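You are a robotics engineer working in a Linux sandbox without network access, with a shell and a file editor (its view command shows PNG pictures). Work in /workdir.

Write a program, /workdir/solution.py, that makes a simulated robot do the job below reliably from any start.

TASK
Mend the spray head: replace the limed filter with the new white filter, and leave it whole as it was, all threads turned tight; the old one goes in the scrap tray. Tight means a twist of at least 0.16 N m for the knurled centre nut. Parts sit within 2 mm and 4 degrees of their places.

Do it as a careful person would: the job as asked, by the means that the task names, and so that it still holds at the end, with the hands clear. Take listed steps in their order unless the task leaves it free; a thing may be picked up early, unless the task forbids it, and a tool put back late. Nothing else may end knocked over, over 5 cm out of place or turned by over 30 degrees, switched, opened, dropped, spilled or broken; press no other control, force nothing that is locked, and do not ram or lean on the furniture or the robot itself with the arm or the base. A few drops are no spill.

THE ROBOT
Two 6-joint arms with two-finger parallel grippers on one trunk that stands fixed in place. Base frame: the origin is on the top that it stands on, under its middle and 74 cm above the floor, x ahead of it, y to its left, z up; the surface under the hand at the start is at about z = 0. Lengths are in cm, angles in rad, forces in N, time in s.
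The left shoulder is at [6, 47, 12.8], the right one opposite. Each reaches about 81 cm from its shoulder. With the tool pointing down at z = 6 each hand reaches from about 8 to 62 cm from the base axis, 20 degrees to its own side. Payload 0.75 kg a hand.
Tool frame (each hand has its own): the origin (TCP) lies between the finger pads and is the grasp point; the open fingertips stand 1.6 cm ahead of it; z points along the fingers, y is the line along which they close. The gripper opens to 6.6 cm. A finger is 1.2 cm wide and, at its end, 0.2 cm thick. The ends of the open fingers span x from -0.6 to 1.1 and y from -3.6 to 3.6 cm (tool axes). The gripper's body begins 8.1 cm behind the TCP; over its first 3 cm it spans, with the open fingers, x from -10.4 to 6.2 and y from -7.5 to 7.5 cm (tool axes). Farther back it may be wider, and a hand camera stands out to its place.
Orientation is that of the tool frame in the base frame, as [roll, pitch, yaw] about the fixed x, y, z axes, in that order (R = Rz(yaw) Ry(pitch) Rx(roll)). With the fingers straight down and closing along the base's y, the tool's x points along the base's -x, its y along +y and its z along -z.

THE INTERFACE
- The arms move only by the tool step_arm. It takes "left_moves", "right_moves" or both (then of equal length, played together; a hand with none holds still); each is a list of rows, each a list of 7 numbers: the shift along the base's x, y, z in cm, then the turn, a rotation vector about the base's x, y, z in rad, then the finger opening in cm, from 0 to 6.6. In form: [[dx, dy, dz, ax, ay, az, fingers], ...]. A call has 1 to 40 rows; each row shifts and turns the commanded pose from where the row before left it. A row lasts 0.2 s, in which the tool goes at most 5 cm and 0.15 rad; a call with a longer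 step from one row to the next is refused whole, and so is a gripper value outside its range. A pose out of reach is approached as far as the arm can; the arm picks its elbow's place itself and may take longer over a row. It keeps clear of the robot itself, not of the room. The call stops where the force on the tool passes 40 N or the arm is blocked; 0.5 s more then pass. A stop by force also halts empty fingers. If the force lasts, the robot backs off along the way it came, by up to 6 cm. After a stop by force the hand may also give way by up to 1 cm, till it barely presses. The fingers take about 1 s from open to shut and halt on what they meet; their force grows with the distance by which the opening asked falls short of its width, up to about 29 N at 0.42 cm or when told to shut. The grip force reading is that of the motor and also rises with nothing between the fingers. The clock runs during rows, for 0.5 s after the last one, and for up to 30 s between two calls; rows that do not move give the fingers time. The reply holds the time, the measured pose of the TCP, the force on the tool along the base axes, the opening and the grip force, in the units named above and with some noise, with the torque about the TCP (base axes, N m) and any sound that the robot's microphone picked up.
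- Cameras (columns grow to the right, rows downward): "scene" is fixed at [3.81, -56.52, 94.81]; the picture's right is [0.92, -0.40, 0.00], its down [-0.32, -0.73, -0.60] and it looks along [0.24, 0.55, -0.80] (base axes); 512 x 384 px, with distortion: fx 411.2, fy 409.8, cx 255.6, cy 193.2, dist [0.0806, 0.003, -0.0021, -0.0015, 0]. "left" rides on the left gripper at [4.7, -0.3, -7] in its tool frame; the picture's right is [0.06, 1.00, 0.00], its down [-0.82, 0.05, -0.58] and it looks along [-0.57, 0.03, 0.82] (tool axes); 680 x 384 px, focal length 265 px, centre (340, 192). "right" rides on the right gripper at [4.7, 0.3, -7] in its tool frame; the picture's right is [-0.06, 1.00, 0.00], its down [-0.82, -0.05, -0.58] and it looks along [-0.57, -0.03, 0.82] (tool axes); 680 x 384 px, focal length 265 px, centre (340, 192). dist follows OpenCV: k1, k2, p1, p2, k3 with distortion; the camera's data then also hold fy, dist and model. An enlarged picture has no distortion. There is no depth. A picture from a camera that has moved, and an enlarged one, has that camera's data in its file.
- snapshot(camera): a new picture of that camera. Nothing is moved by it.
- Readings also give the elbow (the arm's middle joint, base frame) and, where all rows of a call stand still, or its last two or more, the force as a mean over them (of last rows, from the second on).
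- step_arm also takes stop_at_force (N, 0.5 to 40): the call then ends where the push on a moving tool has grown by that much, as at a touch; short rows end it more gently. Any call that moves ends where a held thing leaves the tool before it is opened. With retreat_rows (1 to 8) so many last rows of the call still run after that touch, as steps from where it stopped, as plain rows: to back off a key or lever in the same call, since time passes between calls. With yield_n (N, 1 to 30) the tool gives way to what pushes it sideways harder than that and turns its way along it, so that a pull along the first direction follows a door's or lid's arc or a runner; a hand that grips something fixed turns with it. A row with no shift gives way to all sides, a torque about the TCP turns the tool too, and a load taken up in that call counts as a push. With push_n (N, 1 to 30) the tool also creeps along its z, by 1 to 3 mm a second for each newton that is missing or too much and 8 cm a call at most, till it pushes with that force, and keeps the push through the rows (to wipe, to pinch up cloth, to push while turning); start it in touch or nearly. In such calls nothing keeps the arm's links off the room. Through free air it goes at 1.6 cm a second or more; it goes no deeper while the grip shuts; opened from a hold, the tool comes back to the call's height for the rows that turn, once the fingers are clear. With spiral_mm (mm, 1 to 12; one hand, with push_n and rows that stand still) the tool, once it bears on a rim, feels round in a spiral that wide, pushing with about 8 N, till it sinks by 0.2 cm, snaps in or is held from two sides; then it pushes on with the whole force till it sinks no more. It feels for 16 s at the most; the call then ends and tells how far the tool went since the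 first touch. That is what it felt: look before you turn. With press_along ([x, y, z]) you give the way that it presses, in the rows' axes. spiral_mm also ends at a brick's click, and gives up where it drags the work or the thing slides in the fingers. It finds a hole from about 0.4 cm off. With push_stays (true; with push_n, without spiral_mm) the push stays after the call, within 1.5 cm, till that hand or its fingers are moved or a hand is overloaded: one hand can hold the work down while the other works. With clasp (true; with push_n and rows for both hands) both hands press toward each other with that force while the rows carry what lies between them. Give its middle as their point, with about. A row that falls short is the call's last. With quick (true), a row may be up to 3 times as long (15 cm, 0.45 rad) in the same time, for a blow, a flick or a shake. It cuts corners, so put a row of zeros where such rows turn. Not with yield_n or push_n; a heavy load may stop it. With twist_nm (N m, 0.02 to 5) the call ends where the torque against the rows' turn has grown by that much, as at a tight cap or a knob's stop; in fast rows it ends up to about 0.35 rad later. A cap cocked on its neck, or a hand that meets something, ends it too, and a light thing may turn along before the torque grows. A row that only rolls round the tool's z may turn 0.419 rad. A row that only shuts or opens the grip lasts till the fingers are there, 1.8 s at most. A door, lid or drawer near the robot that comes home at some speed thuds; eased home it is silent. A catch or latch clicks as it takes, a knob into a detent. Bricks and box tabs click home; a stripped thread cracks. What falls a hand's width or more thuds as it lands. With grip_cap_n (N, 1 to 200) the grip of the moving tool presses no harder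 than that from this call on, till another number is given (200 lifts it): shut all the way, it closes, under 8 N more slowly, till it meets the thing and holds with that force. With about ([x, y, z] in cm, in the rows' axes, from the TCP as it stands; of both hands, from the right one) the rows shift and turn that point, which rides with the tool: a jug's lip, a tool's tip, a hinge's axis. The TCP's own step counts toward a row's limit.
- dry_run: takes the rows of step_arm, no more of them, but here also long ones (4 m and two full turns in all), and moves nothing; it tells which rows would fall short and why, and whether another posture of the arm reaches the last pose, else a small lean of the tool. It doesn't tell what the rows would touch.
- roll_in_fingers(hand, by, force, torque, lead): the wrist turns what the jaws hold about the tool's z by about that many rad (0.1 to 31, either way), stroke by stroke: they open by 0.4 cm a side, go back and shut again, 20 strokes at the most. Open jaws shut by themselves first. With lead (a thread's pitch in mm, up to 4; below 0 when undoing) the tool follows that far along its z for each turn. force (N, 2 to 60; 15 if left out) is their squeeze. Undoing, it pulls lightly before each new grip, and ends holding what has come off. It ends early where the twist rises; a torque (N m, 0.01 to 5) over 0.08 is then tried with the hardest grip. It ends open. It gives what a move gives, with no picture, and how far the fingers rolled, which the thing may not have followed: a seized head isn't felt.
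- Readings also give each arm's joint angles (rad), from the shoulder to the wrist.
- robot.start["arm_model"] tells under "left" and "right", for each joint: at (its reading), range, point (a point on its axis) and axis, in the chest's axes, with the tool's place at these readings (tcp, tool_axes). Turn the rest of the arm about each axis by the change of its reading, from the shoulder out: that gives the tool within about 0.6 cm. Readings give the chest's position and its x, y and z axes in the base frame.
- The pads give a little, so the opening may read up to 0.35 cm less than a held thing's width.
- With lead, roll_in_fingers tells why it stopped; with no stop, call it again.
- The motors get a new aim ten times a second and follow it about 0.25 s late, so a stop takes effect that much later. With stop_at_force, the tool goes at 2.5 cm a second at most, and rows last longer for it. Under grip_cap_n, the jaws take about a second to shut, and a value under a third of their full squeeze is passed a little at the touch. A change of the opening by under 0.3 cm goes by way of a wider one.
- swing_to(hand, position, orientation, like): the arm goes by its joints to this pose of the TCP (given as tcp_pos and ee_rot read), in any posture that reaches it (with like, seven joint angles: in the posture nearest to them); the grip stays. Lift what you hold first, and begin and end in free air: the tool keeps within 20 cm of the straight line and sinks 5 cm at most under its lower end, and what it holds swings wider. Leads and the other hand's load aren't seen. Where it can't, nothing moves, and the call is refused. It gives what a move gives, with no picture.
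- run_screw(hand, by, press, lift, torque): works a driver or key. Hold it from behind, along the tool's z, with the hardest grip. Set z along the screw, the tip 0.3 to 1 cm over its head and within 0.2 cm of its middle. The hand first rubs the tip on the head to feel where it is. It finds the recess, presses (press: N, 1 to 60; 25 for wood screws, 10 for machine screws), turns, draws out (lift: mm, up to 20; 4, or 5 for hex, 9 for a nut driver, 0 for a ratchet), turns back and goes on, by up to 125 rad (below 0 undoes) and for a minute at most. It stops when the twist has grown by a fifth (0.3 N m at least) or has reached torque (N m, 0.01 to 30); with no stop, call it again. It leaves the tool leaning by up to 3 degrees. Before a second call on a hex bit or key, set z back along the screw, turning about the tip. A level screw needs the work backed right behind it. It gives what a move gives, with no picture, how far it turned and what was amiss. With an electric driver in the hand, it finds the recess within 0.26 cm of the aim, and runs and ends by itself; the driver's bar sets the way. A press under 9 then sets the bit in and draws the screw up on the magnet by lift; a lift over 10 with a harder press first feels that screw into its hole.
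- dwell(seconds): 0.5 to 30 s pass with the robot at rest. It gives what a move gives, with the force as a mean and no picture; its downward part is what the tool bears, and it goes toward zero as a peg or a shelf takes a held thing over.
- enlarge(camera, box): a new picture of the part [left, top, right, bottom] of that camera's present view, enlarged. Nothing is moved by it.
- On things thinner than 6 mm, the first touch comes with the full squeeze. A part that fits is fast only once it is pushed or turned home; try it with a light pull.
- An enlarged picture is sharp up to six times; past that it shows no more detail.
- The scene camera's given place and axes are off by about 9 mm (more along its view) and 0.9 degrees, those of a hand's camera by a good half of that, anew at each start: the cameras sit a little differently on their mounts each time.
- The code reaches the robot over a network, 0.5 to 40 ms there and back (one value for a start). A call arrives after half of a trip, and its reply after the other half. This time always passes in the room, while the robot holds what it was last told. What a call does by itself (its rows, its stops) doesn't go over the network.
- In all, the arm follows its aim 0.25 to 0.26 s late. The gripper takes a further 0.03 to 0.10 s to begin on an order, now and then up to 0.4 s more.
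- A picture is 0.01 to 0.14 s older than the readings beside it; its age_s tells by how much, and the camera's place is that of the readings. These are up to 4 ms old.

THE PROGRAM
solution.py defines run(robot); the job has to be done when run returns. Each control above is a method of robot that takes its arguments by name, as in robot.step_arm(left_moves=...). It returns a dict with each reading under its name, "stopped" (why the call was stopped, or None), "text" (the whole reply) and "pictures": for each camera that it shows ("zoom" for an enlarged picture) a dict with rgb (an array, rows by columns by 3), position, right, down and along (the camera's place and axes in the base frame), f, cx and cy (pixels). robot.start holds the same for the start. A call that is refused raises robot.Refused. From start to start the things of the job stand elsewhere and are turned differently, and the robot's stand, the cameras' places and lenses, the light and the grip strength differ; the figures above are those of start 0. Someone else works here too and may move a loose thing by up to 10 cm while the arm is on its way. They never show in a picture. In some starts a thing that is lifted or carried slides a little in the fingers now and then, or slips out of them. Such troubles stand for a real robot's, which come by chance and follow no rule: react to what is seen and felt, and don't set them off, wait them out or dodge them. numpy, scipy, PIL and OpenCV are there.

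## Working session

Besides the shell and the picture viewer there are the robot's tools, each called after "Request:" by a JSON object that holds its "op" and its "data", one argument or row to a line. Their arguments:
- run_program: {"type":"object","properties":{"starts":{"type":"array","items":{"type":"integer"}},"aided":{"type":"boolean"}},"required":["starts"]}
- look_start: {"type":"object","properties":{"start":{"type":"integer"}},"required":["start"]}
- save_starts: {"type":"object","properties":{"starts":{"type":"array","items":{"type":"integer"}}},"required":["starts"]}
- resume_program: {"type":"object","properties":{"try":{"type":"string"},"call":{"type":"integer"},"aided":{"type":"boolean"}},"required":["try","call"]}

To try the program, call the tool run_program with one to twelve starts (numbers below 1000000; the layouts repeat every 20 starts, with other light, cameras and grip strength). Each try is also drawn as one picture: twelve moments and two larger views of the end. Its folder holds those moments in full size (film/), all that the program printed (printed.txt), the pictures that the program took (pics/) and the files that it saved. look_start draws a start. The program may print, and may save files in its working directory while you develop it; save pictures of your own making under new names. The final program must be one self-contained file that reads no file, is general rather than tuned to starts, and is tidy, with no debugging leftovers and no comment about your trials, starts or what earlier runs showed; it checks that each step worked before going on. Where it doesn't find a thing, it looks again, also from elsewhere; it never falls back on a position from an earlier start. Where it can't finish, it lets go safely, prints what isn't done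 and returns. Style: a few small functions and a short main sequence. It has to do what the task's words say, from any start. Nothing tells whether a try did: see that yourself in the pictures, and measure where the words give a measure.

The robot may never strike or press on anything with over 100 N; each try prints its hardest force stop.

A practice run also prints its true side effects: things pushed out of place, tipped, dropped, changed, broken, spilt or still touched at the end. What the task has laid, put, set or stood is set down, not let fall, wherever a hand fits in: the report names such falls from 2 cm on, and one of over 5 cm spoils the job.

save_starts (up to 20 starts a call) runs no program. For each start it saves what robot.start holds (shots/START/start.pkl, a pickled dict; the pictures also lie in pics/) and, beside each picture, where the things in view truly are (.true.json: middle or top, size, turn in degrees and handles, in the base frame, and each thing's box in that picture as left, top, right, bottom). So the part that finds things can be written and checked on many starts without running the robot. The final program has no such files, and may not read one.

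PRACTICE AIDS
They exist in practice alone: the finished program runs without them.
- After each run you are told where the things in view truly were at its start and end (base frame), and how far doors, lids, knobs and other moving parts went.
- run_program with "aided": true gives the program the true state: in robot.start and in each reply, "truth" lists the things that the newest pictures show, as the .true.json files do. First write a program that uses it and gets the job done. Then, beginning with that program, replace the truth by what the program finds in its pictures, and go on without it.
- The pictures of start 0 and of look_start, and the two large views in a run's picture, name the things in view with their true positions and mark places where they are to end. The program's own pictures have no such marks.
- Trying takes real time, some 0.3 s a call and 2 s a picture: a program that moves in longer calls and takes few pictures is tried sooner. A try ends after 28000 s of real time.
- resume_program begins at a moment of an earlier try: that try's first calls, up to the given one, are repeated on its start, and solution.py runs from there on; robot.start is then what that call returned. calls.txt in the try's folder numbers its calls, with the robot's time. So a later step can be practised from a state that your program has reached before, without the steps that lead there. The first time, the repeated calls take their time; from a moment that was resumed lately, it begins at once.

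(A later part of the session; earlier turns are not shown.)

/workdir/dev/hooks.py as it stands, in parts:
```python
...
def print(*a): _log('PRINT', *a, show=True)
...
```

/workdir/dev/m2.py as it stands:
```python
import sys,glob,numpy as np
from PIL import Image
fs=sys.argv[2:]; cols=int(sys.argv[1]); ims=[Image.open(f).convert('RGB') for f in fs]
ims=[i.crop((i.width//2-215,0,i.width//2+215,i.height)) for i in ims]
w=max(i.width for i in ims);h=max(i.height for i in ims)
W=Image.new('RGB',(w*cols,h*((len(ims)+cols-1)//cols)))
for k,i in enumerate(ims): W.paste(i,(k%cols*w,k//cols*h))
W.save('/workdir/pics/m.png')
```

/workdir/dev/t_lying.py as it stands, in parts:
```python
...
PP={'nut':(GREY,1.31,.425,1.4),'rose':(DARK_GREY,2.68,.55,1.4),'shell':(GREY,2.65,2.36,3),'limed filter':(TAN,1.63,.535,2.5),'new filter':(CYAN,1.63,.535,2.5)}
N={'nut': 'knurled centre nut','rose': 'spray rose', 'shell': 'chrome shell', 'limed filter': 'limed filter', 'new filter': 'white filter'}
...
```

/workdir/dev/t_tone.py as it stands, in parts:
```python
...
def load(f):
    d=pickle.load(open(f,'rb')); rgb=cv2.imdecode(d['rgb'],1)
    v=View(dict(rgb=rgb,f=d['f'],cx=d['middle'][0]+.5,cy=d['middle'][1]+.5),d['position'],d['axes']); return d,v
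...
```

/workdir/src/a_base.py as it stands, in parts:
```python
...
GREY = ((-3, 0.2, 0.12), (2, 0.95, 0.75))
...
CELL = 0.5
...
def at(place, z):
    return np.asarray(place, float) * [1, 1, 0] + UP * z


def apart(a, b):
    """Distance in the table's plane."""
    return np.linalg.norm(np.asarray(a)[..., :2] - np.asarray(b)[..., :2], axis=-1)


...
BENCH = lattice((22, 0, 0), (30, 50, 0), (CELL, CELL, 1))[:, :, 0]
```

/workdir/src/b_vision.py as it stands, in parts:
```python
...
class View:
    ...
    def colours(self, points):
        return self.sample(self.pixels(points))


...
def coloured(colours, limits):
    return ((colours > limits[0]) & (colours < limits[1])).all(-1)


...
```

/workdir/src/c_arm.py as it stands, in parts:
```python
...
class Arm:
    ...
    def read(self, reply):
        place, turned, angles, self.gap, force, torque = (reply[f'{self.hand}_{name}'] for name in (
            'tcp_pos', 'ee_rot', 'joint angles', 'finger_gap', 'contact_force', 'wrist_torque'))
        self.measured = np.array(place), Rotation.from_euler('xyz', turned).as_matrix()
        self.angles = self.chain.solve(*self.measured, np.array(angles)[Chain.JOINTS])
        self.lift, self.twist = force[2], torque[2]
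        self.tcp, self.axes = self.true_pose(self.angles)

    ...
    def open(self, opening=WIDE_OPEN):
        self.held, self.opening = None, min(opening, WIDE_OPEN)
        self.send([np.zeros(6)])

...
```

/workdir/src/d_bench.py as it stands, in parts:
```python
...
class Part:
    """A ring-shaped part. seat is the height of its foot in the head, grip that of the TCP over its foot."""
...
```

```bash
cd /workdir; awk '$1>225 && $1<275' runs/030_start115/log.txt | cut -c1-220 | head -80; sed -n 185,200p runs/030_start115/calls.txt | cut -c1-200
```

```text
 225.9 #169     move right [12.39  3.14  4.43] 2.5  err [-0.03  0.01  0.01] rot [0.  0.1 0.1] Fz 2.4 gap 4.9
 226.9 #170       move right [12.39  3.14  3.88] 0.4  err [-0.03 -0.02 -0.08] rot [-0.2 -0.1  0.1] Fz 0.6 gap 4.9
 227.8 #171       move right [12.39  3.14  3.26] 0.4  err [-0.07  0.09  0.01] rot [ 0.  -0.1  0.2] Fz 2.3 gap 4.9
 228.8 #172       move right [12.39  3.14  2.72] 0.4  err [-0.03 -0.04  0.01] rot [-0.1  0.1 -0.1] Fz 2.2 gap 4.9
 228.8 #172     lower right [12.39  3.14  2.68] -> False tcp [12.37  3.1   2.73] tilt [-0.1 -0.1] Fz 2.2 Tz 0.03 gap 4.9 q6 1.45
 229.7 #173     grip right limed filter -> None tcp [12.36  3.13  2.64] tilt [-0.2  0.1] Fz 12.2 Tz 0.04 gap 3.18 q6 1.45
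 229.7 #173     way_out limed filter [0. 0. 0.]
 231.6 #174     move right [12.36  3.13  4.64] 0.7  err [ 0.07  0.02 -0.19] rot [-0.  -0.1  0. ] Fz -2.9 gap 3.18
 233.4 #175     move right [12.36  3.13 18.5 ] 2.5  err [0.01 0.02 0.11] rot [ 0.3  0.2 -0. ] Fz -1.9 gap 3.18
 234.3 #176   move right [16.48  4.19 18.61]  err [-0.06 -0.17 -0.03] rot [-0.1  0.1  0. ] Fz -4.7 gap 3.18
 238.7 #177   move right [16.81  2.52 18.5 ]  err [ 0.04  0.11 -0.24] rot [-0.2 -0.1 -0.2] Fz -0.6 gap 3.12
 239.6 #178   move right [11.38  1.71 18.5 ]  err [-0.02  0.11 -0.18] rot [-0.2 -0.2  0.3] Fz 2.4 gap 3.12
 240.9 #179   move right [11.38  1.71 16.5 ]  err [ 0.15  0.01 -0.04] rot [-0.5 -0.8  0.2] Fz 1.3 gap 3.12
 242.1 #180     SOUND heard: thud
 242.1 #180   open right -> None tcp [11.46  1.68 16.38] tilt [-16.9  13.8] Fz 1.4 Tz 0.06 gap 6.6 q6 -1.22
 243.4 #181   move right [11.38  1.71 18.5 ]  err [-0.21 -0.05  0.05] rot [0.1 0.8 0.1] Fz -1.9 gap 6.6
 243.4 #181   ! scrap INJECTED drop of the limed filter at [11.38  1.71  0.  ] tilt 0.4
 243.4 #181 PRINT Trouble: INJECTED drop of the limed filter at [11.38  1.71  0.  ] tilt 0.4.
 243.4 #181 > let_go
 244.3 #182   open left 4.76 -> None tcp [27.53 47.01 27.11] tilt [ 0.6 -0. ] Fz 0.0 Tz 0.06 gap 4.79 q6 -0.00
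 245.8 #184   open right 7.1 -> None tcp [11.24  1.67 18.57] tilt [-0.5  0.1] Fz -1.3 Tz -0.04 gap 6.6 q6 -0.99
 246.5 #185 > locate limed filter
 247.4 #186   move right [16.81  2.55 18.5 ]  err [ 0.05 -0.18  0.01] rot [ 0.1 -0.1 -0.3] Fz -3.8 gap 6.6
 251.8 #187   move right [ 27.99 -46.99  27.  ]  err [-0.49  0.02 -0.11] rot [0.2 0.2 0.4] Fz -4.7 gap 6.6
 254.7 #188   move left [16.81  2.52 18.5 ]  err [ 0.59  0.09 -0.21] rot [-0.1 -0.2  0.3] Fz -2.7 gap 6.59
 255.7 #189   move left [11.38  1.71 18.5 ]  err [ 0.37 -0.   -0.28] rot [ 0.2  0.2 -0. ] Fz 0.9 gap 6.59
 255.7 #190   face v032_limed_filter None share 0.33 lean None off guess None err None tilt None cpu 1.3
 255.7 #190   patch v033_patch [array([29.02,  5.7 ,  0.  ]), array([ 51.53, -43.56,   0.  ]), array([40.8,  2.6,  0. ]), array([ 27.89, -31.06,   0.  ]), array([37.62, 13.19,  0.  ]), array([ 41.06, -37.  ,   0.  ]), ar
 257.9 #191   move left [16.82  2.44 18.5 ]  err [-0.04  0.05 -0.01] rot [0.2 0.2 0.2] Fz -3.0 gap 6.59
 260.9 #192   move left [27.99 47.01 27.  ]  err [-0.47  0.    0.09] rot [ 0.3 -0.4 -0.2] Fz -5.4 gap 6.59
 263.4 #193     STOPPED stopped in row 7 (right hand): the force on the tool passed its limit at 94 N (the readings are from after the stop); the commanded pose is now the measured one
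 263.4 #193     ! move the right arm was stopped on its way
 263.4 #193   ! locate the right arm was stopped on its way
 263.4 #193 PRINT Trouble: the right arm was stopped on its way.
 263.4 #193 > let_go
 264.1 #194   open left 7.1 -> None tcp [27.52 47.15 27.17] tilt [0.4 0.3] Fz -0.7 Tz 0.01 gap 6.59 q6 -0.01
 265.6 #196   open right 7.1 -> None tcp [ 47.71 -43.98  20.02] tilt [-1.   0.1] Fz 2.1 Tz 0.01 gap 6.6 q6 0.09
 266.4 #197 > locate limed filter
 269.3 #198   move left [16.81  2.52 18.5 ]  err [ 0.12 -0.08 -0.22] rot [-0.4  0.  -0.2] Fz -3.3 gap 6.59
 270.2 #199   move left [11.38  1.71 18.5 ]  err [ 0.13 -0.15  0.09] rot [0.2 0.2 0.2] Fz -4.4 gap 6.59
 270.2 #200   face v034_limed_filter None share 0.35 lean None off guess None err None tilt None cpu 1.3
 270.2 #200   patch v035_patch [array([34.96,  3.2 ,  0.  ]), array([ 51.67, -44.17,   0.  ]), array([ 28.04, -31.73,   0.  ]), array([16.  ,  0.44,  0.  ]), array([37.56, 13.12,  0.  ]), array([ 28.5, -18.8,   0. ]), ar
 272.5 #201   move left [16.85  2.27 18.59]  err [-0.02 -0.21  0.02] rot [-0.1 -0.   0.1] Fz -3.5 gap 6.59
185 246.5 s swing_to
186 247.4 s step_arm
187 251.8 s step_arm
188 254.7 s step_arm
189 255.7 s step_arm
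190 255.7 s enlarge
191 257.9 s step_arm
192 260.9 s step_arm
193 263.4 s step_arm
194 264.1 s step_arm
195 264.9 s swing_to
196 265.6 s step_arm
197 266.4 s swing_to
198 269.3 s step_arm
199 270.2 s step_arm
200 270.3 s enlarge
```

View /workdir/runs/030_start115/film.png

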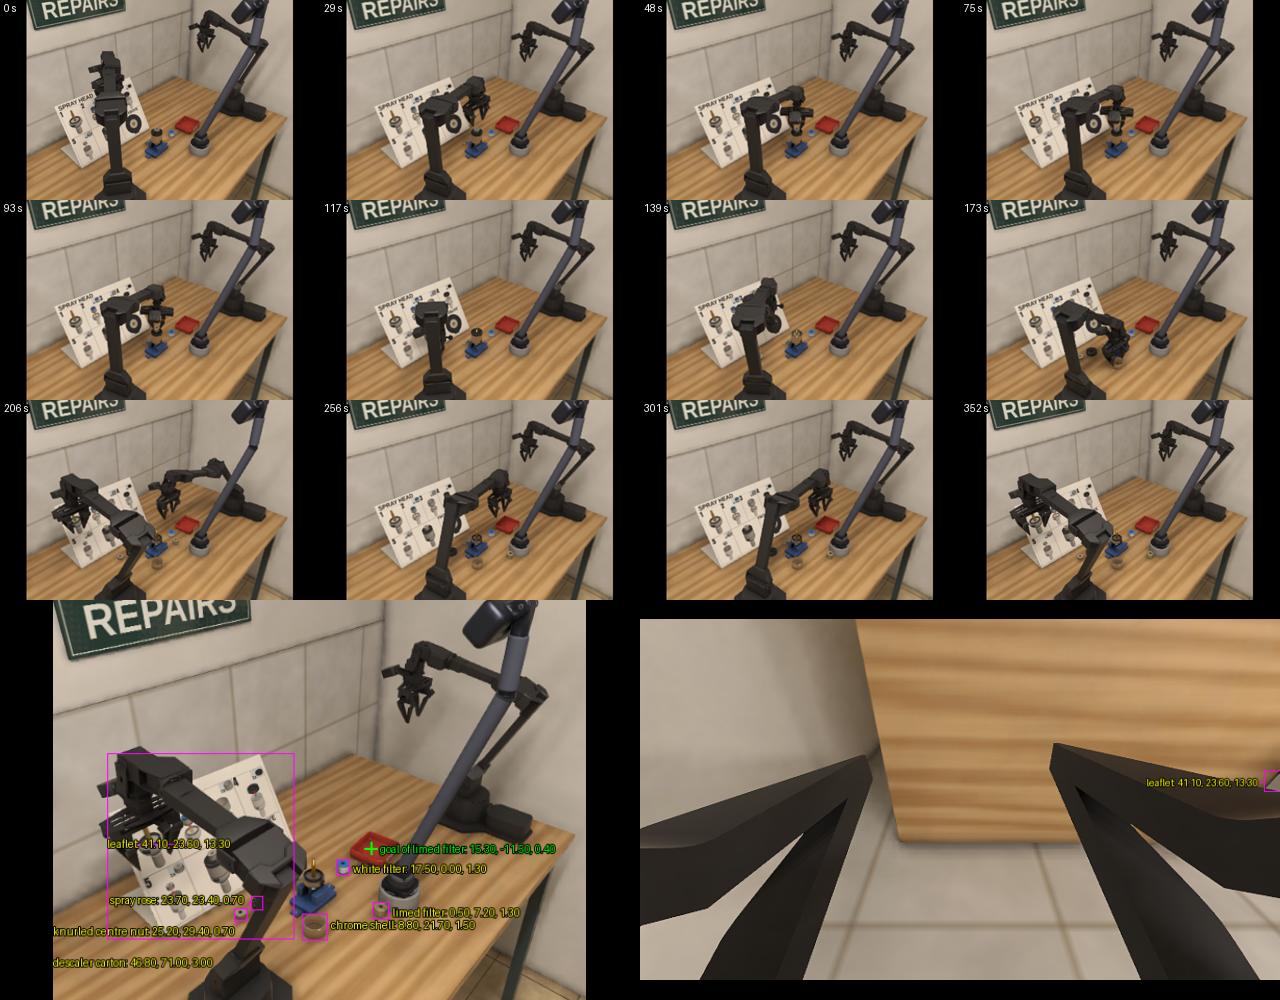

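```bash
cd /workdir; python3 dev/m2.py 2 runs/030_start115/v001_patch.jpg runs/030_start115/v033_patch.jpg runs/030_start115/v012_patch.jpg runs/030_start115/v035_patch.jpg; tail -30 runs/030_start115/printed.txt | cut -c1-250
```

```text
 242.1 #180     SOUND heard: thud
 243.4 #181 PRINT Trouble: INJECTED drop of the limed filter at [11.38  1.71  0.  ] tilt 0.4.
 263.4 #193     STOPPED stopped in row 7 (right hand): the force on the tool passed its limit at 94 N (the readings are from after the stop); the commanded pose is now the measured one
 263.4 #193 PRINT Trouble: the right arm was stopped on its way.
 276.4 #203     STOPPED stopped in row 2 (right hand): the force on the tool passed its limit at 47 N (the readings are from after the stop); the commanded pose is now the measured one
 276.4 #203 PRINT Trouble: the right arm was stopped on its way.
 292.2 #215     STOPPED stopped in row 7 (right hand): the force on the tool passed its limit at 69 N (the readings are from after the stop); the commanded pose is now the measured one
 292.2 #215 PRINT Trouble: the right arm was stopped on its way.
 307.9 #226     STOPPED stopped in row 7 (right hand): the force on the tool passed its limit at 61 N (the readings are from after the stop); the commanded pose is now the measured one
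 307.9 #226 PRINT Trouble: the right arm was stopped on its way.
 320.9 #236     STOPPED stopped in row 2 (right hand): the force on the tool passed its limit at 44 N (the readings are from after the stop); the commanded pose is now the measured one
 320.9 #236 PRINT Trouble: the right arm was stopped on its way.
 333.9 #246     STOPPED stopped in row 2 (right hand): the force on the tool passed its limit at 61 N (the readings are from after the stop); the commanded pose is now the measured one
 333.9 #246 PRINT Trouble: the right arm was stopped on its way.
 346.9 #256     STOPPED stopped in row 2 (right hand): the force on the tool passed its limit at 46 N (the readings are from after the stop); the commanded pose is now the measured one
 346.9 #256 PRINT Trouble: the right arm was stopped on its way.
 352.4 #262 PRINT Not done: put the limed filter in the scrap tray; fit the new filter; fit the shell; fit the rose; do the nut up tight; see that the limed filter is still in the tray.
 352.4 #262 END cpu 39
```

View /workdir/pics/m.png

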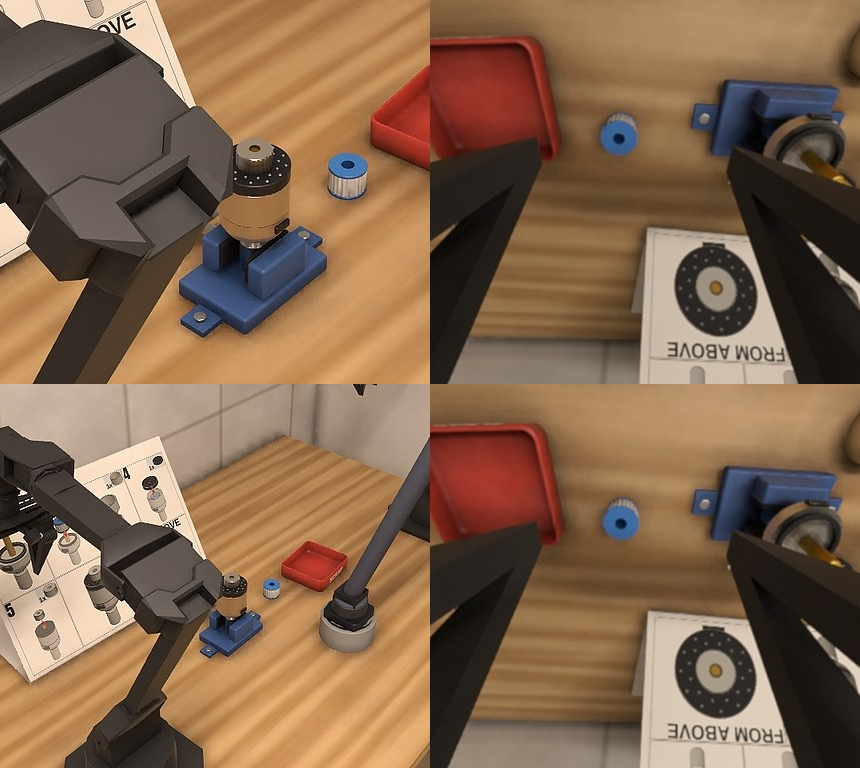

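```bash
cd /workdir; ls shots | tr '\n' ' '; ls shots/0 shots/0/pics; python3 - <<'E'
import json,glob,os
for s in range(20):
    T={}
    for f in glob.glob(f'shots/{s}/**/*.true.json',recursive=True):
        d=json.load(open(f)); d=d if isinstance(d,list) else d.get('things',d)
        for t in d:
            if 'centre' in t: T[t['name']]=t
    print(s,' '.join(f"{k.split()[-1]} {T[k]['centre'][0]:.0f},{T[k]['centre'][1]:.0f}" for k in ('knurled centre nut','white filter','scrap tray','leaflet','descaler carton') if k in T), T.get('leaflet',{}).get('yaw'),T.get('leaflet',{}).get('size'))
E
```

```text
0 1 10 11 12 13 14 15 16 17 18 19 2 20 21 22 23 24 25 26 27 28 29 3 30 31 32 33 34 35 36 37 38 39 4 5 6 7 8 9 shots/0:
pics
start.pkl

shots/0/pics:
000_left.json
000_left.png
000_left.true.json
000_right.json
000_right.png
000_right.true.json
000_scene.json
000_scene.png
000_scene.true.json
0 nut 31,19 filter 30,4 leaflet 60,22 -83.0 [42.0, 19.3, 26.5]
1 nut 21,-1 filter 26,3 tray 15,-27 leaflet 39,9 -91.0 [42.0, 19.3, 26.5]
2 nut 21,4 filter 22,-10 tray 8,-15 leaflet 48,-2 -100.0 [42.0, 19.3, 26.5]
3 nut 21,4 filter 11,4 tray 21,-19 leaflet 42,4 -90.0 [42.0, 19.3, 26.5]
4 nut 31,14 filter 9,8 tray 31,1 leaflet 55,17 -87.0 [42.0, 19.3, 26.5]
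5 nut 21,4 filter 23,-16 tray 18,-29 leaflet 44,-8 carton 52,61 -98.0 [42.0, 19.3, 26.5]
6 nut 26,19 filter 16,8 leaflet 51,28 -84.0 [42.0, 19.3, 26.5]
7 nut 16,14 filter 3,-12 tray 20,-17 leaflet 39,15 -107.0 [42.0, 19.3, 26.5]
8 nut 31,4 filter 34,17 tray 27,-19 leaflet 54,3 -95.0 [42.0, 19.3, 26.5]
9 nut 21,9 filter 18,1 tray 18,-10 leaflet 48,5 -94.0 [42.0, 19.3, 26.5]
10 nut 21,14 filter 33,22 leaflet 50,22 -90.0 [42.0, 19.3, 26.5]
11 nut 21,9 filter 13,17 tray 23,-20 leaflet 41,21 -86.0 [42.0, 19.3, 26.5]
12 nut 21,9 filter 24,-5 tray 13,-14 leaflet 48,12 -80.0 [42.0, 19.3, 26.5]
13 nut 31,9 filter 25,-7 tray 39,-11 leaflet 60,7 -88.0 [42.0, 19.3, 26.5]
14 nut 21,19 filter 15,9 leaflet 48,12 -91.0 [42.0, 19.3, 26.5]
15 nut 16,14 filter 18,0 leaflet 41,24 -94.0 [42.0, 19.3, 26.5]
16 nut 31,14 filter 28,-5 tray 25,-20 leaflet 54,18 -74.0 [42.0, 19.3, 26.5]
17 nut 31,14 filter 38,-7 tray 21,3 leaflet 52,18 -92.0 [42.0, 19.3, 26.5]
18 nut 26,9 filter 14,-5 tray 26,-13 leaflet 54,1 -86.0 [42.0, 19.3, 26.5]
19 nut 31,19 filter 12,6 tray 26,-1 leaflet 53,14 -86.0 [42.0, 19.3, 26.5]
```

```bash
cd /workdir; grep -n "PRINT\|TRUTH" runs/030_start103/log.txt | cut -c1-200 | tail -32;  awk '$1>290 && $1<335' runs/030_start103/log.txt | cut -c1-220 | head -70
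```

```text
73: 106.8 #59        TRUTH knurled centre nut [20.8, 4.0, 12.6] -> [20.5, 17.5, 17.2] tilt 0 yaw -64.0
94: 122.0 #71      TRUTH knurled centre nut [20.5, 17.5, 17.2] -> [20.3, 17.8, 0.7] tilt 0 yaw -65.0
111: 133.2 #81        TRUTH spray rose [20.8, 4.0, 11.1] -> [9.5, 14.6, 17.2] tilt 0 yaw -90.0
132: 147.4 #93      TRUTH spray rose [9.5, 14.6, 17.2] -> [9.8, 14.5, 0.7] tilt 0 yaw -90.0
151: 160.9 #105       TRUTH chrome shell [20.8, 4.0, 9.3] -> [20.0, 26.3, 17.7] tilt 1 yaw -90.0
172: 175.7 #117     TRUTH chrome shell [20.0, 26.3, 17.7] -> [20.4, 26.5, 1.5] tilt 0 yaw -90.0
191: 186.7 #129       TRUTH limed filter [20.8, 4.0, 9.1] -> [12.4, -5.0, 16.8] tilt 0 yaw -90.0
211: 206.6 #143     TRUTH limed filter [12.4, -5.0, 16.8] -> [12.7, -4.8, 1.3] tilt 0 yaw -90.0
252: 242.3 #172 PRINT Trouble: INJECTED drop of the limed filter at [14.46 -4.64  0.  ] tilt 0.4.
261: 254.7 #181   TRUTH limed filter [12.7, -4.8, 1.3] -> [12.3, -3.1, 1.3] tilt 0 yaw 50.0
297: 282.6 #207   TRUTH limed filter [12.3, -3.1, 1.3] -> [21.0, -18.8, 17.5] tilt 0 yaw 50.0
302: 283.4 #209       TRUTH limed filter [21.0, -18.8, 17.5] -> [20.4, -19.8, 17.2] tilt 1 yaw 51.0
316: 295.8 #220   TRUTH limed filter [20.4, -19.8, 17.2] -> [20.7, -19.6, 1.7] tilt 0 yaw 50.0
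346: 313.8 #236 PRINT Trouble: the fingers met something on their way to the new filter.
380: 332.6 #256 PRINT Trouble: the fingers met something on their way to the new filter.
415: 352.6 #277 PRINT Trouble: the fingers met something on their way to the new filter.
450: 372.5 #298 PRINT Trouble: the fingers met something on their way to the new filter.
494: 403.8 #328 PRINT Trouble: INJECTED drop of the new filter at [12.15 -2.    0.  ] tilt 0.4.
502: 410.1 #336   TRUTH white filter [11.1, 3.9, 1.3] -> [13.7, -2.6, 1.7] tilt 90 yaw -114.0
658: 562.6 #444 PRINT Trouble: the new filter is nowhere to be seen.
832: 739.0 #567 PRINT Trouble: the new filter is nowhere to be seen.
997: 905.3 #684 PRINT Trouble: the new filter is nowhere to be seen.
1003: 911.6 #690 PRINT Not done: fit the new filter; fit the shell; fit the rose; do the nut up tight; see that the limed filter is still in the tray.
 290.3 #215       move right [ 21.32 -20.04   2.42] 0.4  err [0.11 0.05 0.5 ] rot [ 0.3  0.  -0.1] Fz 20.0 gap 3.15
 290.3 #215     lower right [ 21.32 -20.04   1.39] -> True tcp [ 21.43 -19.99   2.92] tilt [-0.   0.3] Fz 20.0 Tz 0.05 gap 3.15 q6 1.04
 291.2 #216     open right 4.26 -> None tcp [ 21.22 -20.05   2.45] tilt [-0.2 -0.3] Fz 3.0 Tz -0.01 gap 4.25 q6 1.05
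 292.8 #217     move right [ 21.22 -20.05   4.45] 0.7  err [-0.12 -0.1  -0.28] rot [-0.3  0.2 -0.1] Fz -4.0 gap 4.25
 294.5 #218     move right [ 21.22 -20.05  18.5 ] 2.5  err [ 0.05  0.03 -0.35] rot [-0.2  0.4  0.1] Fz -3.7 gap 4.25
 295.8 #219   move right [ 21.07 -20.01  18.5 ]  err [0.   0.02 0.05] rot [-0.1  0.  -0. ] Fz 1.0 gap 6.55
 295.8 #220   TRUTH limed filter [20.4, -19.8, 17.2] -> [20.7, -19.6, 1.7] tilt 0 yaw 50.0
 295.8 #220   face v040_limed_filter [ 21.13 -19.95   3.14] share 0.85 lean [1.2 0.8] off guess [-0.05  0.    0.24] err [ 0.43 -0.35  0.19] tilt 0 cpu 0.4
 295.8 #221   patch v041_patch [array([ 22.18, -19.83,   0.  ])] [21.1, -19.4, 1.5]
 295.8 #221 > fit new filter
 295.8 #221   > pick left new filter
 298.4 #222     move right [ 27.99 -47.    27.  ]  err [-0.23  0.17  0.28] rot [-0.2 -1.3 -0.1] Fz -4.3 gap 6.55
 298.4 #222       best_yaw left new filter [11.53  3.71  2.75] 4.859999999999999 (0.0, 0.4115314280657755)
 298.4 #222       best_yaw left new filter [11.53  3.71  2.75] 4.06 (0.9, 1.628571177318685)
 298.4 #222     plan_grip left new filter (0.9, 4.06, 2.75)
 301.4 #223     move left [16.18  5.2  18.5 ]  err [ 0.23  0.25 -0.  ] rot [-0.2 -0.2 -0. ] Fz -2.9 gap 6.6
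 302.4 #224     move left [11.53  3.71 18.5 ]  err [ 0.37 -0.16  0.02] rot [ 0.   0.2 -0.2] Fz -2.5 gap 6.6
 302.4 #225     face v042_new_filter [11.37  3.67  2.57] share 0.93 lean [1.4 0.5] off guess [-0.16 -0.04  0.07] err [ 0.27 -0.23  0.02] tilt 0 cpu 0.5
 302.4 #225       best_yaw left new filter [11.37  3.67  2.82] 4.859999999999999 (0.0, 0.46974748737783156)
 302.4 #225       best_yaw left new filter [11.37  3.67  2.82] 4.06 (0.0, 0.46974748737783156)
 302.4 #225       best_yaw left new filter [11.37  3.67  3.47] 4.06 (0.0, 0.46974748737783156)
 302.4 #225     plan_grip left new filter (0.0, 4.859999999999999, 2.75)
 303.9 #226     move left [16.29  4.85 18.52]  err [ 0.17 -0.09 -0.12] rot [0.3 0.  0.5] Fz 2.2 gap 6.6
 305.9 #227     move left [16.18  5.22 18.5 ]  err [ 0.01  0.09 -0.02] rot [0.2 0.1 0.2] Fz 2.1 gap 6.6
 306.8 #228     move left [11.37  3.67 18.5 ]  err [0.2  0.2  0.13] rot [-0.2 -0.  -0.2] Fz -2.4 gap 6.6
 308.1 #229     move left [11.64  3.67 11.  ] 2.5  err [-0.18 -0.11  0.29] rot [-0.1 -0.   0.1] Fz 2.1 gap 4.93
 308.1 #230     face v043_new_filter [11.38  3.72  2.55] share 0.97 lean [1.  0.9] off guess [ 0.01  0.05 -0.02] err [ 0.28 -0.18 -0.  ] tilt 0 cpu 0.4
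 309.8 #231     move left [11.65  3.72  5.55] 2.5  err [ 0.07 -0.09  0.09] rot [-0.1 -0.   0.4] Fz 3.7 gap 4.93
 309.8 #232     face v044_new_filter [11.35  3.7   2.39] share 0.99 lean [-0.4  0.5] off guess [-0.03 -0.02 -0.16] err [ 0.25 -0.2  -0.16] tilt 0 cpu 0.4
 310.9 #233     move left [11.62  3.7   4.39] 2.5  err [-0.03 -0.05  0.01] rot [-0.2 -0.3 -0.1] Fz 3.3 gap 4.93
 311.9 #234       move left [11.62  3.7   3.85] 0.4  err [0.02 0.05 0.02] rot [-0.2  0.  -0.3] Fz 1.8 gap 4.93
 312.8 #235       move left [11.62  3.7   3.32] 0.4  err [ 0.01  0.12 -0.14] rot [0.4 0.1 0.1] Fz 2.4 gap 4.93
 313.8 #236       move left [11.62  3.7   2.64] 0.4  err [ 0.2  -0.19  0.44] rot [-0.5 -0.2  0.4] Fz 9.7 gap 4.93
 313.8 #236     lower left [11.62  3.7   2.64] -> True tcp [11.81  3.52  3.08] tilt [ 0.2 -0.5] Fz 9.7 Tz 0.18 gap 4.93 q6 1.46
 313.8 #236     ! pick the fingers met something on their way to the new filter
 313.8 #236   ! fit the fingers met something on their way to the new filter
 313.8 #236 PRINT Trouble: the fingers met something on their way to the new filter.
 313.8 #236 > let_go
 315.1 #237   open left 5.359999999999999 -> None tcp [11.82  3.52  3.08] tilt [ 0.2 -0.5] Fz 0.2 Tz -0.04 gap 5.38 q6 1.46
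 317.1 #238   move left [11.82  3.52  5.08] 0.7  err [ 0.01  0.05 -0.31] rot [ 0.2  0.  -0.2] Fz -2.9 gap 5.38
 318.8 #239   move left [11.82  3.52 18.5 ] 2.5  err [-0.   -0.02 -0.2 ] rot [ 0.2  0.  -0.1] Fz -3.0 gap 5.38
 320.3 #241   open right 7.1 -> None tcp [ 27.89 -47.    27.53] tilt [ 1.4 -0.3] Fz -1.3 Tz -0.03 gap 6.55 q6 0.00
 321.1 #242 > locate new filter
 322.3 #243   move left [11.35  3.7  18.5 ]  err [-0.11  0.02 -0.1 ] rot [-0.1 -0.1  0.1] Fz 1.1 gap 6.61
 322.3 #244   face v045_new_filter [11.41  3.68  2.5 ] share 0.75 lean [0.4 0.2] off guess [-10.59   3.68   0.  ] err [ 0.31 -0.22 -0.05] tilt 0 cpu 1.2
 324.3 #245   move left [11.41  3.68 18.5 ]  err [-0.04  0.16 -0.02] rot [0.2 0.1 0.2] Fz -3.0 gap 6.61
 324.3 #246   face v046_new_filter [11.38  3.67  2.61] share 0.97 lean [1.6 1.4] off guess [-0.03 -0.01  0.11] err [ 0.28 -0.23  0.06] tilt 0 cpu 0.5
 324.3 #246 > fit new filter
 324.3 #246   > pick left new filter
 324.3 #246       best_yaw left new filter [11.38  3.67  2.86] 4.859999999999999 (0.0, 0.483768455137225)
 324.3 #246       best_yaw left new filter [11.38  3.67  2.86] 4.06 (0.0, 0.483768455137225)
 324.3 #246       best_yaw left new filter [11.38  3.67  3.51] 4.06 (0.0, 0.483768455137225)
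 324.3 #246     plan_grip left new filter (0.0, 4.859999999999999, 2.75)
 325.6 #247     move left [11.38  3.67 18.5 ]  err [ 0.14 -0.04  0.24] rot [-0.2  0.1 -0.2] Fz -2.5 gap 6.61
 325.6 #248     face v047_new_filter [11.37  3.71  2.62] share 0.96 lean [1.8 1.2] off guess [-0.01  0.04  0.02] err [ 0.27 -0.19  0.07] tilt 0 cpu 0.5
 325.6 #248       best_yaw left new filter [11.37  3.71  2.87] 4.859999999999999 (0.0, 0.4646371562948808)
 325.6 #248       best_yaw left new filter [11.37  3.71  2.87] 4.06 (0.0, 0.4646371562948808)
 325.6 #248       best_yaw left new filter [11.37  3.71  3.52] 4.06 (0.0, 0.4646371562948808)
 325.6 #248     plan_grip left new filter (0.0, 4.859999999999999, 2.75)
 326.9 #249     move left [11.37  3.71 18.5 ]  err [-0.01 -0.14  0.05] rot [-0.2 -0.2  0.2] Fz 2.3 gap 6.61
 328.0 #250     move left [11.64  3.71 11.  ] 2.5  err [0.11 0.06 0.3 ] rot [-0.1  0.2  0.2] Fz 2.1 gap 4.89
 328.0 #251     face v048_new_filter [11.39  3.73  2.43] share 0.97 lean [1.2 0.8] off guess [ 0.02  0.02 -0.19] err [ 0.29 -0.17 -0.12] tilt 0 cpu 0.4
 329.6 #252     move left [11.66  3.73  5.43] 2.5  err [-0.   -0.05  0.38] rot [-0.2 -0.  -0. ] Fz 2.5 gap 4.89
 329.6 #253     face v049_new_filter [11.38  3.71  2.41] share 0.97 lean [-0.4  0.6] off guess [-0.02 -0.02 -0.02] err [ 0.28 -0.19 -0.14] tilt 0 cpu 0.3
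 330.7 #254     move left [11.65  3.71  4.41] 2.5  err [-0.04 -0.03 -0.12] rot [-0.2 -0.  -0.1] Fz 1.1 gap 4.89
 331.6 #255       move left [11.65  3.71  3.74] 0.4  err [-0.06 -0.03 -0.07] rot [ 0.2  0.  -0.1] Fz 2.0 gap 4.89
 332.6 #256       move left [11.65  3.71  3.12] 0.4  err [ 0.01 -0.15  0.03] rot [ 0.1 -0.1 -0.1] Fz 7.0 gap 4.89
 332.6 #256     lower left [11.65  3.71  2.66] -> True tcp [11.66  3.56  3.15] tilt [0.1 0.1] Fz 7.0 Tz 0.08 gap 4.89 q6 1.46
 332.6 #256     ! pick the fingers met something on their way to the new filter
 332.6 #256   ! fit the fingers met something on their way to the new filter
```

```bash
cd /workdir; awk '$1>403 && $1<470' runs/030_start103/log.txt | grep -v " move " | sed 's/array//g; s/  */ /g' | cut -c1-330 | head -40
```

```text
 403.8 #328 ! fit INJECTED drop of the new filter at [12.15 -2. 0. ] tilt 0.4
 403.8 #328 PRINT Trouble: INJECTED drop of the new filter at [12.15 -2. 0. ] tilt 0.4.
 403.8 #328 > let_go
 404.5 #329 open left 7.1 -> None tcp [12.31 -1.95 18.73] tilt [ 0.6 -0.4] Fz -3.2 Tz 0.0 gap 6.57 q6 1.02
 406.0 #331 open right 7.1 -> None tcp [ 27.74 -47.04 26.75] tilt [-0.2 -0.2] Fz 0.3 Tz 0.01 gap 6.55 q6 0.00
 406.7 #332 > locate new filter
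 410.1 #336 TRUTH white filter [11.1, 3.9, 1.3] -> [13.7, -2.6, 1.7] tilt 90 yaw -114.0
 410.1 #336 face v065_new_filter None share None lean None off guess None err None tilt 90 cpu 0.7
 410.1 #336 patch v066_patch [] False
 414.9 #339 face v067_new_filter None share None lean None off guess None err None tilt 90 cpu 0.6
 414.9 #339 patch v068_patch [([19.25, 16.25, 0. ])] False
 414.9 #340 face v069_new_filter None share None lean None off guess None err None tilt 90 cpu 0.5
 414.9 #340 patch v070_patch [([19.75, 16.5 , 0. ]), ([20.13, 25.32, 0. ])] False
 420.0 #343 face v071_new_filter None share None lean None off guess None err None tilt 90 cpu 0.7
 420.0 #343 patch v072_patch [] False
 425.1 #347 face v073_new_filter None share None lean None off guess None err None tilt 90 cpu 0.6
 425.1 #347 patch v074_patch [] False
 430.8 #351 face v075_new_filter None share None lean None off guess None err None tilt 90 cpu 0.7
 430.8 #351 patch v076_patch [] False
 435.9 #355 face v077_new_filter None share None lean None off guess None err None tilt 90 cpu 0.8
 435.9 #355 patch v078_patch [([10. , 8.5, 0. ])] False
 441.1 #359 face v079_new_filter None share None lean None off guess None err None tilt 90 cpu 0.1
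 441.1 #359 lying v080_lying None share 0.3267665685227773 ([13.7, -2.6, 1.7], 90, -114.0)
 445.9 #362 face v081_new_filter None share None lean None off guess None err None tilt 90 cpu 0.6
 445.9 #362 patch v082_patch [([20.43, 25.67, 0. ]), ([20.21, 16.55, 0. ])] False
 449.2 #364 face v083_new_filter None share None lean None off guess None err None tilt 90 cpu 0.6
 449.2 #364 patch v084_patch [] False
 452.4 #366 face v085_new_filter None share None lean None off guess None err None tilt 90 cpu 0.6
 452.4 #366 patch v086_patch [([20.95, 25.84, 0. ])] False
 455.4 #368 face v087_new_filter None share None lean None off guess None err None tilt 90 cpu 0.5
 455.4 #368 patch v088_patch [] False
 460.9 #371 face v089_new_filter None share None lean None off guess None err None tilt 90 cpu 0.5
 460.9 #371 patch v090_patch [] False
 463.9 #373 face v091_new_filter None share None lean None off guess None err None tilt 90 cpu 0.5
 463.9 #373 patch v092_patch [] False
 467.0 #375 face v093_new_filter None share None lean None off guess None err None tilt 90 cpu 0.5
 467.0 #375 patch v094_patch [] False
 469.6 #377 face v095_new_filter None share None lean None off guess None err None tilt 90 cpu 0.7
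 469.6 #377 patch v096_patch [] False
```

```bash
cd /workdir; python3 dev/m2.py 2 runs/030_start103/v06[68]_patch.jpg runs/030_start103/v07[24]_patch.jpg; cat dev/t_tone.py; cat dev/t_lying.py | head -40
```

```text
exec(open('/workdir/dev/vt.py').read()); exec(open('/workdir/src/d_bench.py').read())
P=dict(nut=(1.36,.425),rose=(2.69,.55),shell=(2.68,2.4)); P['limed filter']=P['new filter']=(1.65,.55)
def load(f):
    d=pickle.load(open(f,'rb')); rgb=cv2.imdecode(d['rgb'],1)
    v=View(dict(rgb=rgb,f=d['f'],cx=d['middle'][0]+.5,cy=d['middle'][1]+.5),d['position'],d['axes']); return d,v
if __name__=='__main__':
  import collections; T=collections.defaultdict(list)
  for f in sorted(glob.glob('runs/021_*/v*.pkl')):
    d,v=load(f)
    if d['part'] in P and d['found']:
        r,b=P[d['part']]
        T[d['part']].append(np.nanmedian(v.colours((d['found'][0]+circle((r+b)/2)[:,:3])[None])[0],0))
  for k,t in T.items(): print(k,len(t),np.min(t,0),np.max(t,0))
import sys,time
exec(open('/workdir/dev/t_tone.py').read().split("if __name__")[0])
PP={'nut':(GREY,1.31,.425,1.4),'rose':(DARK_GREY,2.68,.55,1.4),'shell':(GREY,2.65,2.36,3),'limed filter':(TAN,1.63,.535,2.5),'new filter':(CYAN,1.63,.535,2.5)}
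N={'nut': 'knurled centre nut','rose': 'spray rose', 'shell': 'chrome shell', 'limed filter': 'limed filter', 'new filter': 'white filter'}
_f=fit_outline; S=[]
def fit_outline(*a):
    r=_f(*a); S.append(r[2]); return r
for f in sorted(glob.glob('runs/028_*/v*lying*.pkl')):
    d,v=load(f); p=Part(d['part'],*PP[d['part']]); t=d['truth'].get(N[p.name])
    S.clear(); t0=time.time(); r=find_lying(v,p,at(d['guess'],p.radius),2)
    print(f[9:], t and (t['centre'],t['tilt'],t['yaw']), r and (r[0].round(2),round(np.degrees(r[1]))), np.round(max(S,default=0),2), round(time.time()-t0,1), [x[:2].round(1).tolist() for x in find_patches(v,p.flank,1.8*p.radius,(0.6,3*p.radius*p.height))] if v.f<300 else '')
```

View /workdir/pics/m.png

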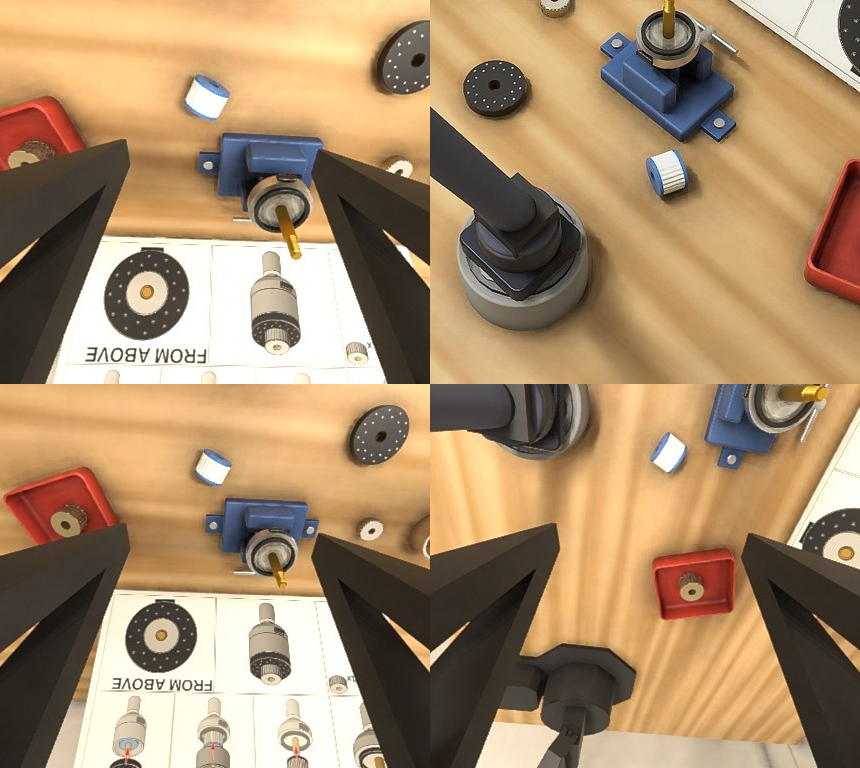

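```bash
cd /workdir; cat dev/vt.py | head -20; cat > dev/t_patch.py <<'E'
exec(open('/workdir/dev/t_tone.py').read().split("if __name__")[0])
ims=[]
for n in ('065','067','071','073'):
    d,v=load(glob.glob(f'runs/030_start103/v{n}*.pkl')[0])
    m=coloured(v.colours(at(BENCH,2.9)),GREY)
    print(np.round(v.colours(np.array([[[13.7,-2.6,3.2]]])),2))
    ims.append(cv2.resize(m[::-1,::-1].astype(np.uint8)*255,None,fx=3,fy=3,interpolation=0))
cv2.imwrite('pics/m.png',np.vstack([np.hstack(ims[:2]),np.hstack(ims[2:])]))
E
python3 dev/t_patch.py
```

```text
import pickle,sys,glob,time,os
from PIL import Image
exec(open('/workdir/src/a_base.py').read()); exec(open('/workdir/src/b_vision.py').read())
np.set_printoptions(precision=3,suppress=True,linewidth=170)
sys.path.insert(0,'/workdir/dev'); from lay import things
def ld(f):
    r=pickle.load(open(f,'rb')); return list(r['pictures'].values())[0], r
def given(pic): return View(pic,np.array(pic['position']),axes_of(pic))
def draw(pic,view,outs,name=None,scale=1):
    im=cv2.resize(pic['rgb'],None,fx=scale,fy=scale,interpolation=cv2.INTER_CUBIC).copy()
    for i,o in enumerate(outs):
        for u,v in (view.pixels(o[:,:3])+.5)*scale-.5:
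            if abs(u)<5000 and abs(v)<5000: cv2.circle(im,(int(u*16),int(v*16)),16,[(255,0,0),(0,255,0),(255,0,255),(0,255,255)][i%4],-1,cv2.LINE_AA,4)
    if name: Image.fromarray(im).save(name)
    return im
def sheet(ims,cols,name='/workdir/pics/m.png'):
    h=max(i.shape[0] for i in ims); w=max(i.shape[1] for i in ims); W=np.zeros((h*((len(ims)+cols-1)//cols),w*cols,3),np.uint8)
    for k,i in enumerate(ims): W[k//cols*h:k//cols*h+i.shape[0],k%cols*w:k%cols*w+i.shape[1]]=i
    Image.fromarray(W).save(name)
exec(open('/workdir/src/c_arm.py').read())
[[[0.34 0.62 0.47]]]
[[[0.41 0.54 0.41]]]
[[[0.43 0.62 0.48]]]
[[[0.42 0.63 0.48]]]
```

View /workdir/pics/m.png

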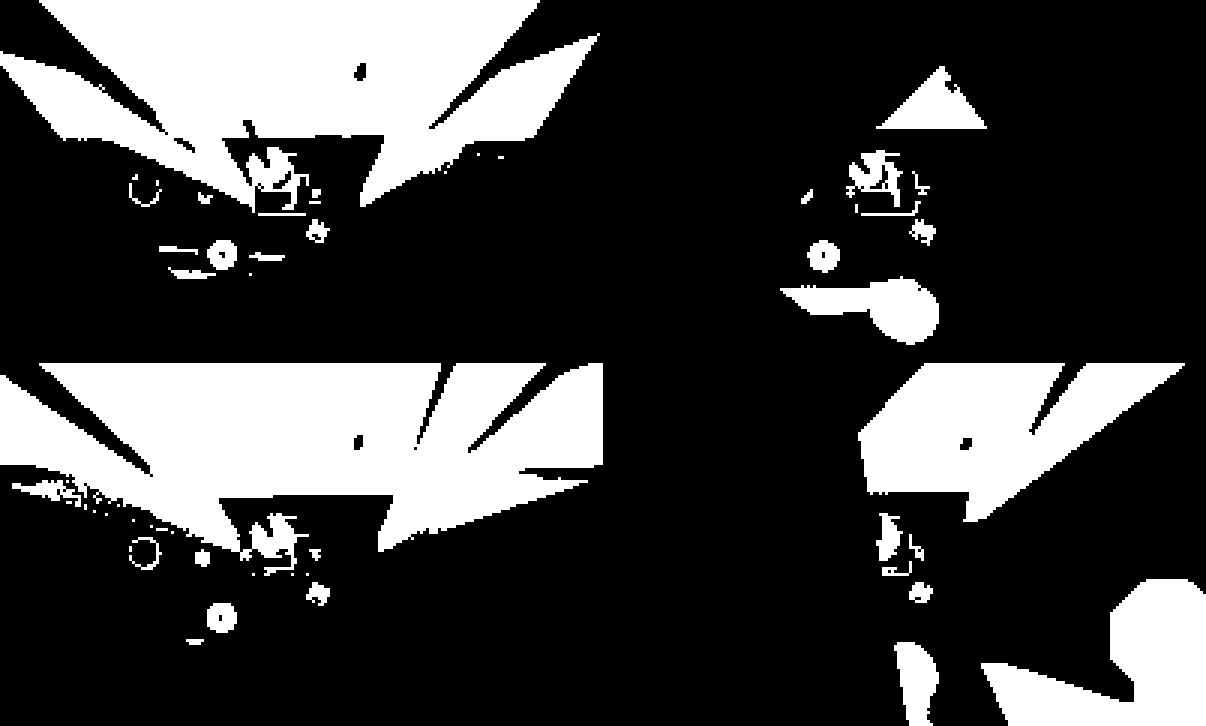

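```bash
cd /workdir; cat > dev/t_patch.py <<'E'
exec(open('/workdir/dev/t_lying.py').read().split("_f=fit_outline")[0])
import collections
def fp(view, colour, z, area, op, br):
    cells = at(BENCH, z)
    mask = coloured(view.colours(cells), colour).astype(np.uint8)
    if op: mask = cv2.dilate(cv2.erode(mask, np.ones((2,2),np.uint8),anchor=(0,0)),np.ones((2,2),np.uint8),anchor=(1,1))
    count, labels = cv2.connectedComponents(cv2.dilate(mask, np.ones((br, br), np.uint8)))
    patches = sorted((cells[(labels == label) & (mask > 0)] for label in range(count)), key=len, reverse=True)
    return [at(patch.mean(0), 0) for patch in patches if area[0] < len(patch) * CELL ** 2 < area[1]]
R=collections.defaultdict(lambda: np.zeros((4,3)))
for f in sorted(glob.glob('runs/02[5-9]_*/v*.pkl')+glob.glob('runs/030_*/v*.pkl')):
    d,v=load(f)
    if d['part'] not in PP or np.size(d['reach'])>1 and d['reach'][0]<20 or np.size(d['reach'])==1 and v.f>300: continue
    p=Part(d['part'],*PP[d['part']]); t=d['truth'].get(N[p.name])
    if not t or not 60<t['tilt']<120 or t['centre'][2]>3: continue
    for i,(op,br) in enumerate(((0,7),(0,1),(1,1),(1,3))):
        r=fp(v,p.flank,1.8*p.radius,(0.6,3*p.radius*p.height),op,br)
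        r=[x for x in r if x[0]<42]
        R[f.split('/')[1],p.name][i]+=1,any(apart(x,t['centre'])<3 for x in r),len(r)
for k,r in R.items(): print(k,int(r[0,0]),r[:,1],(r[:,2]/r[0,0]).round(1))
E
python3 dev/t_patch.py
```

```text
Traceback (most recent call last):
  File "/workdir/dev/t_patch.py", line 13, in <module>
    if d['part'] not in PP or np.size(d['reach'])>1 and d['reach'][0]<20 or np.size(d['reach'])==1 and v.f>300: continue
                                      ~^^^^^^^^^
KeyError: 'reach'
```

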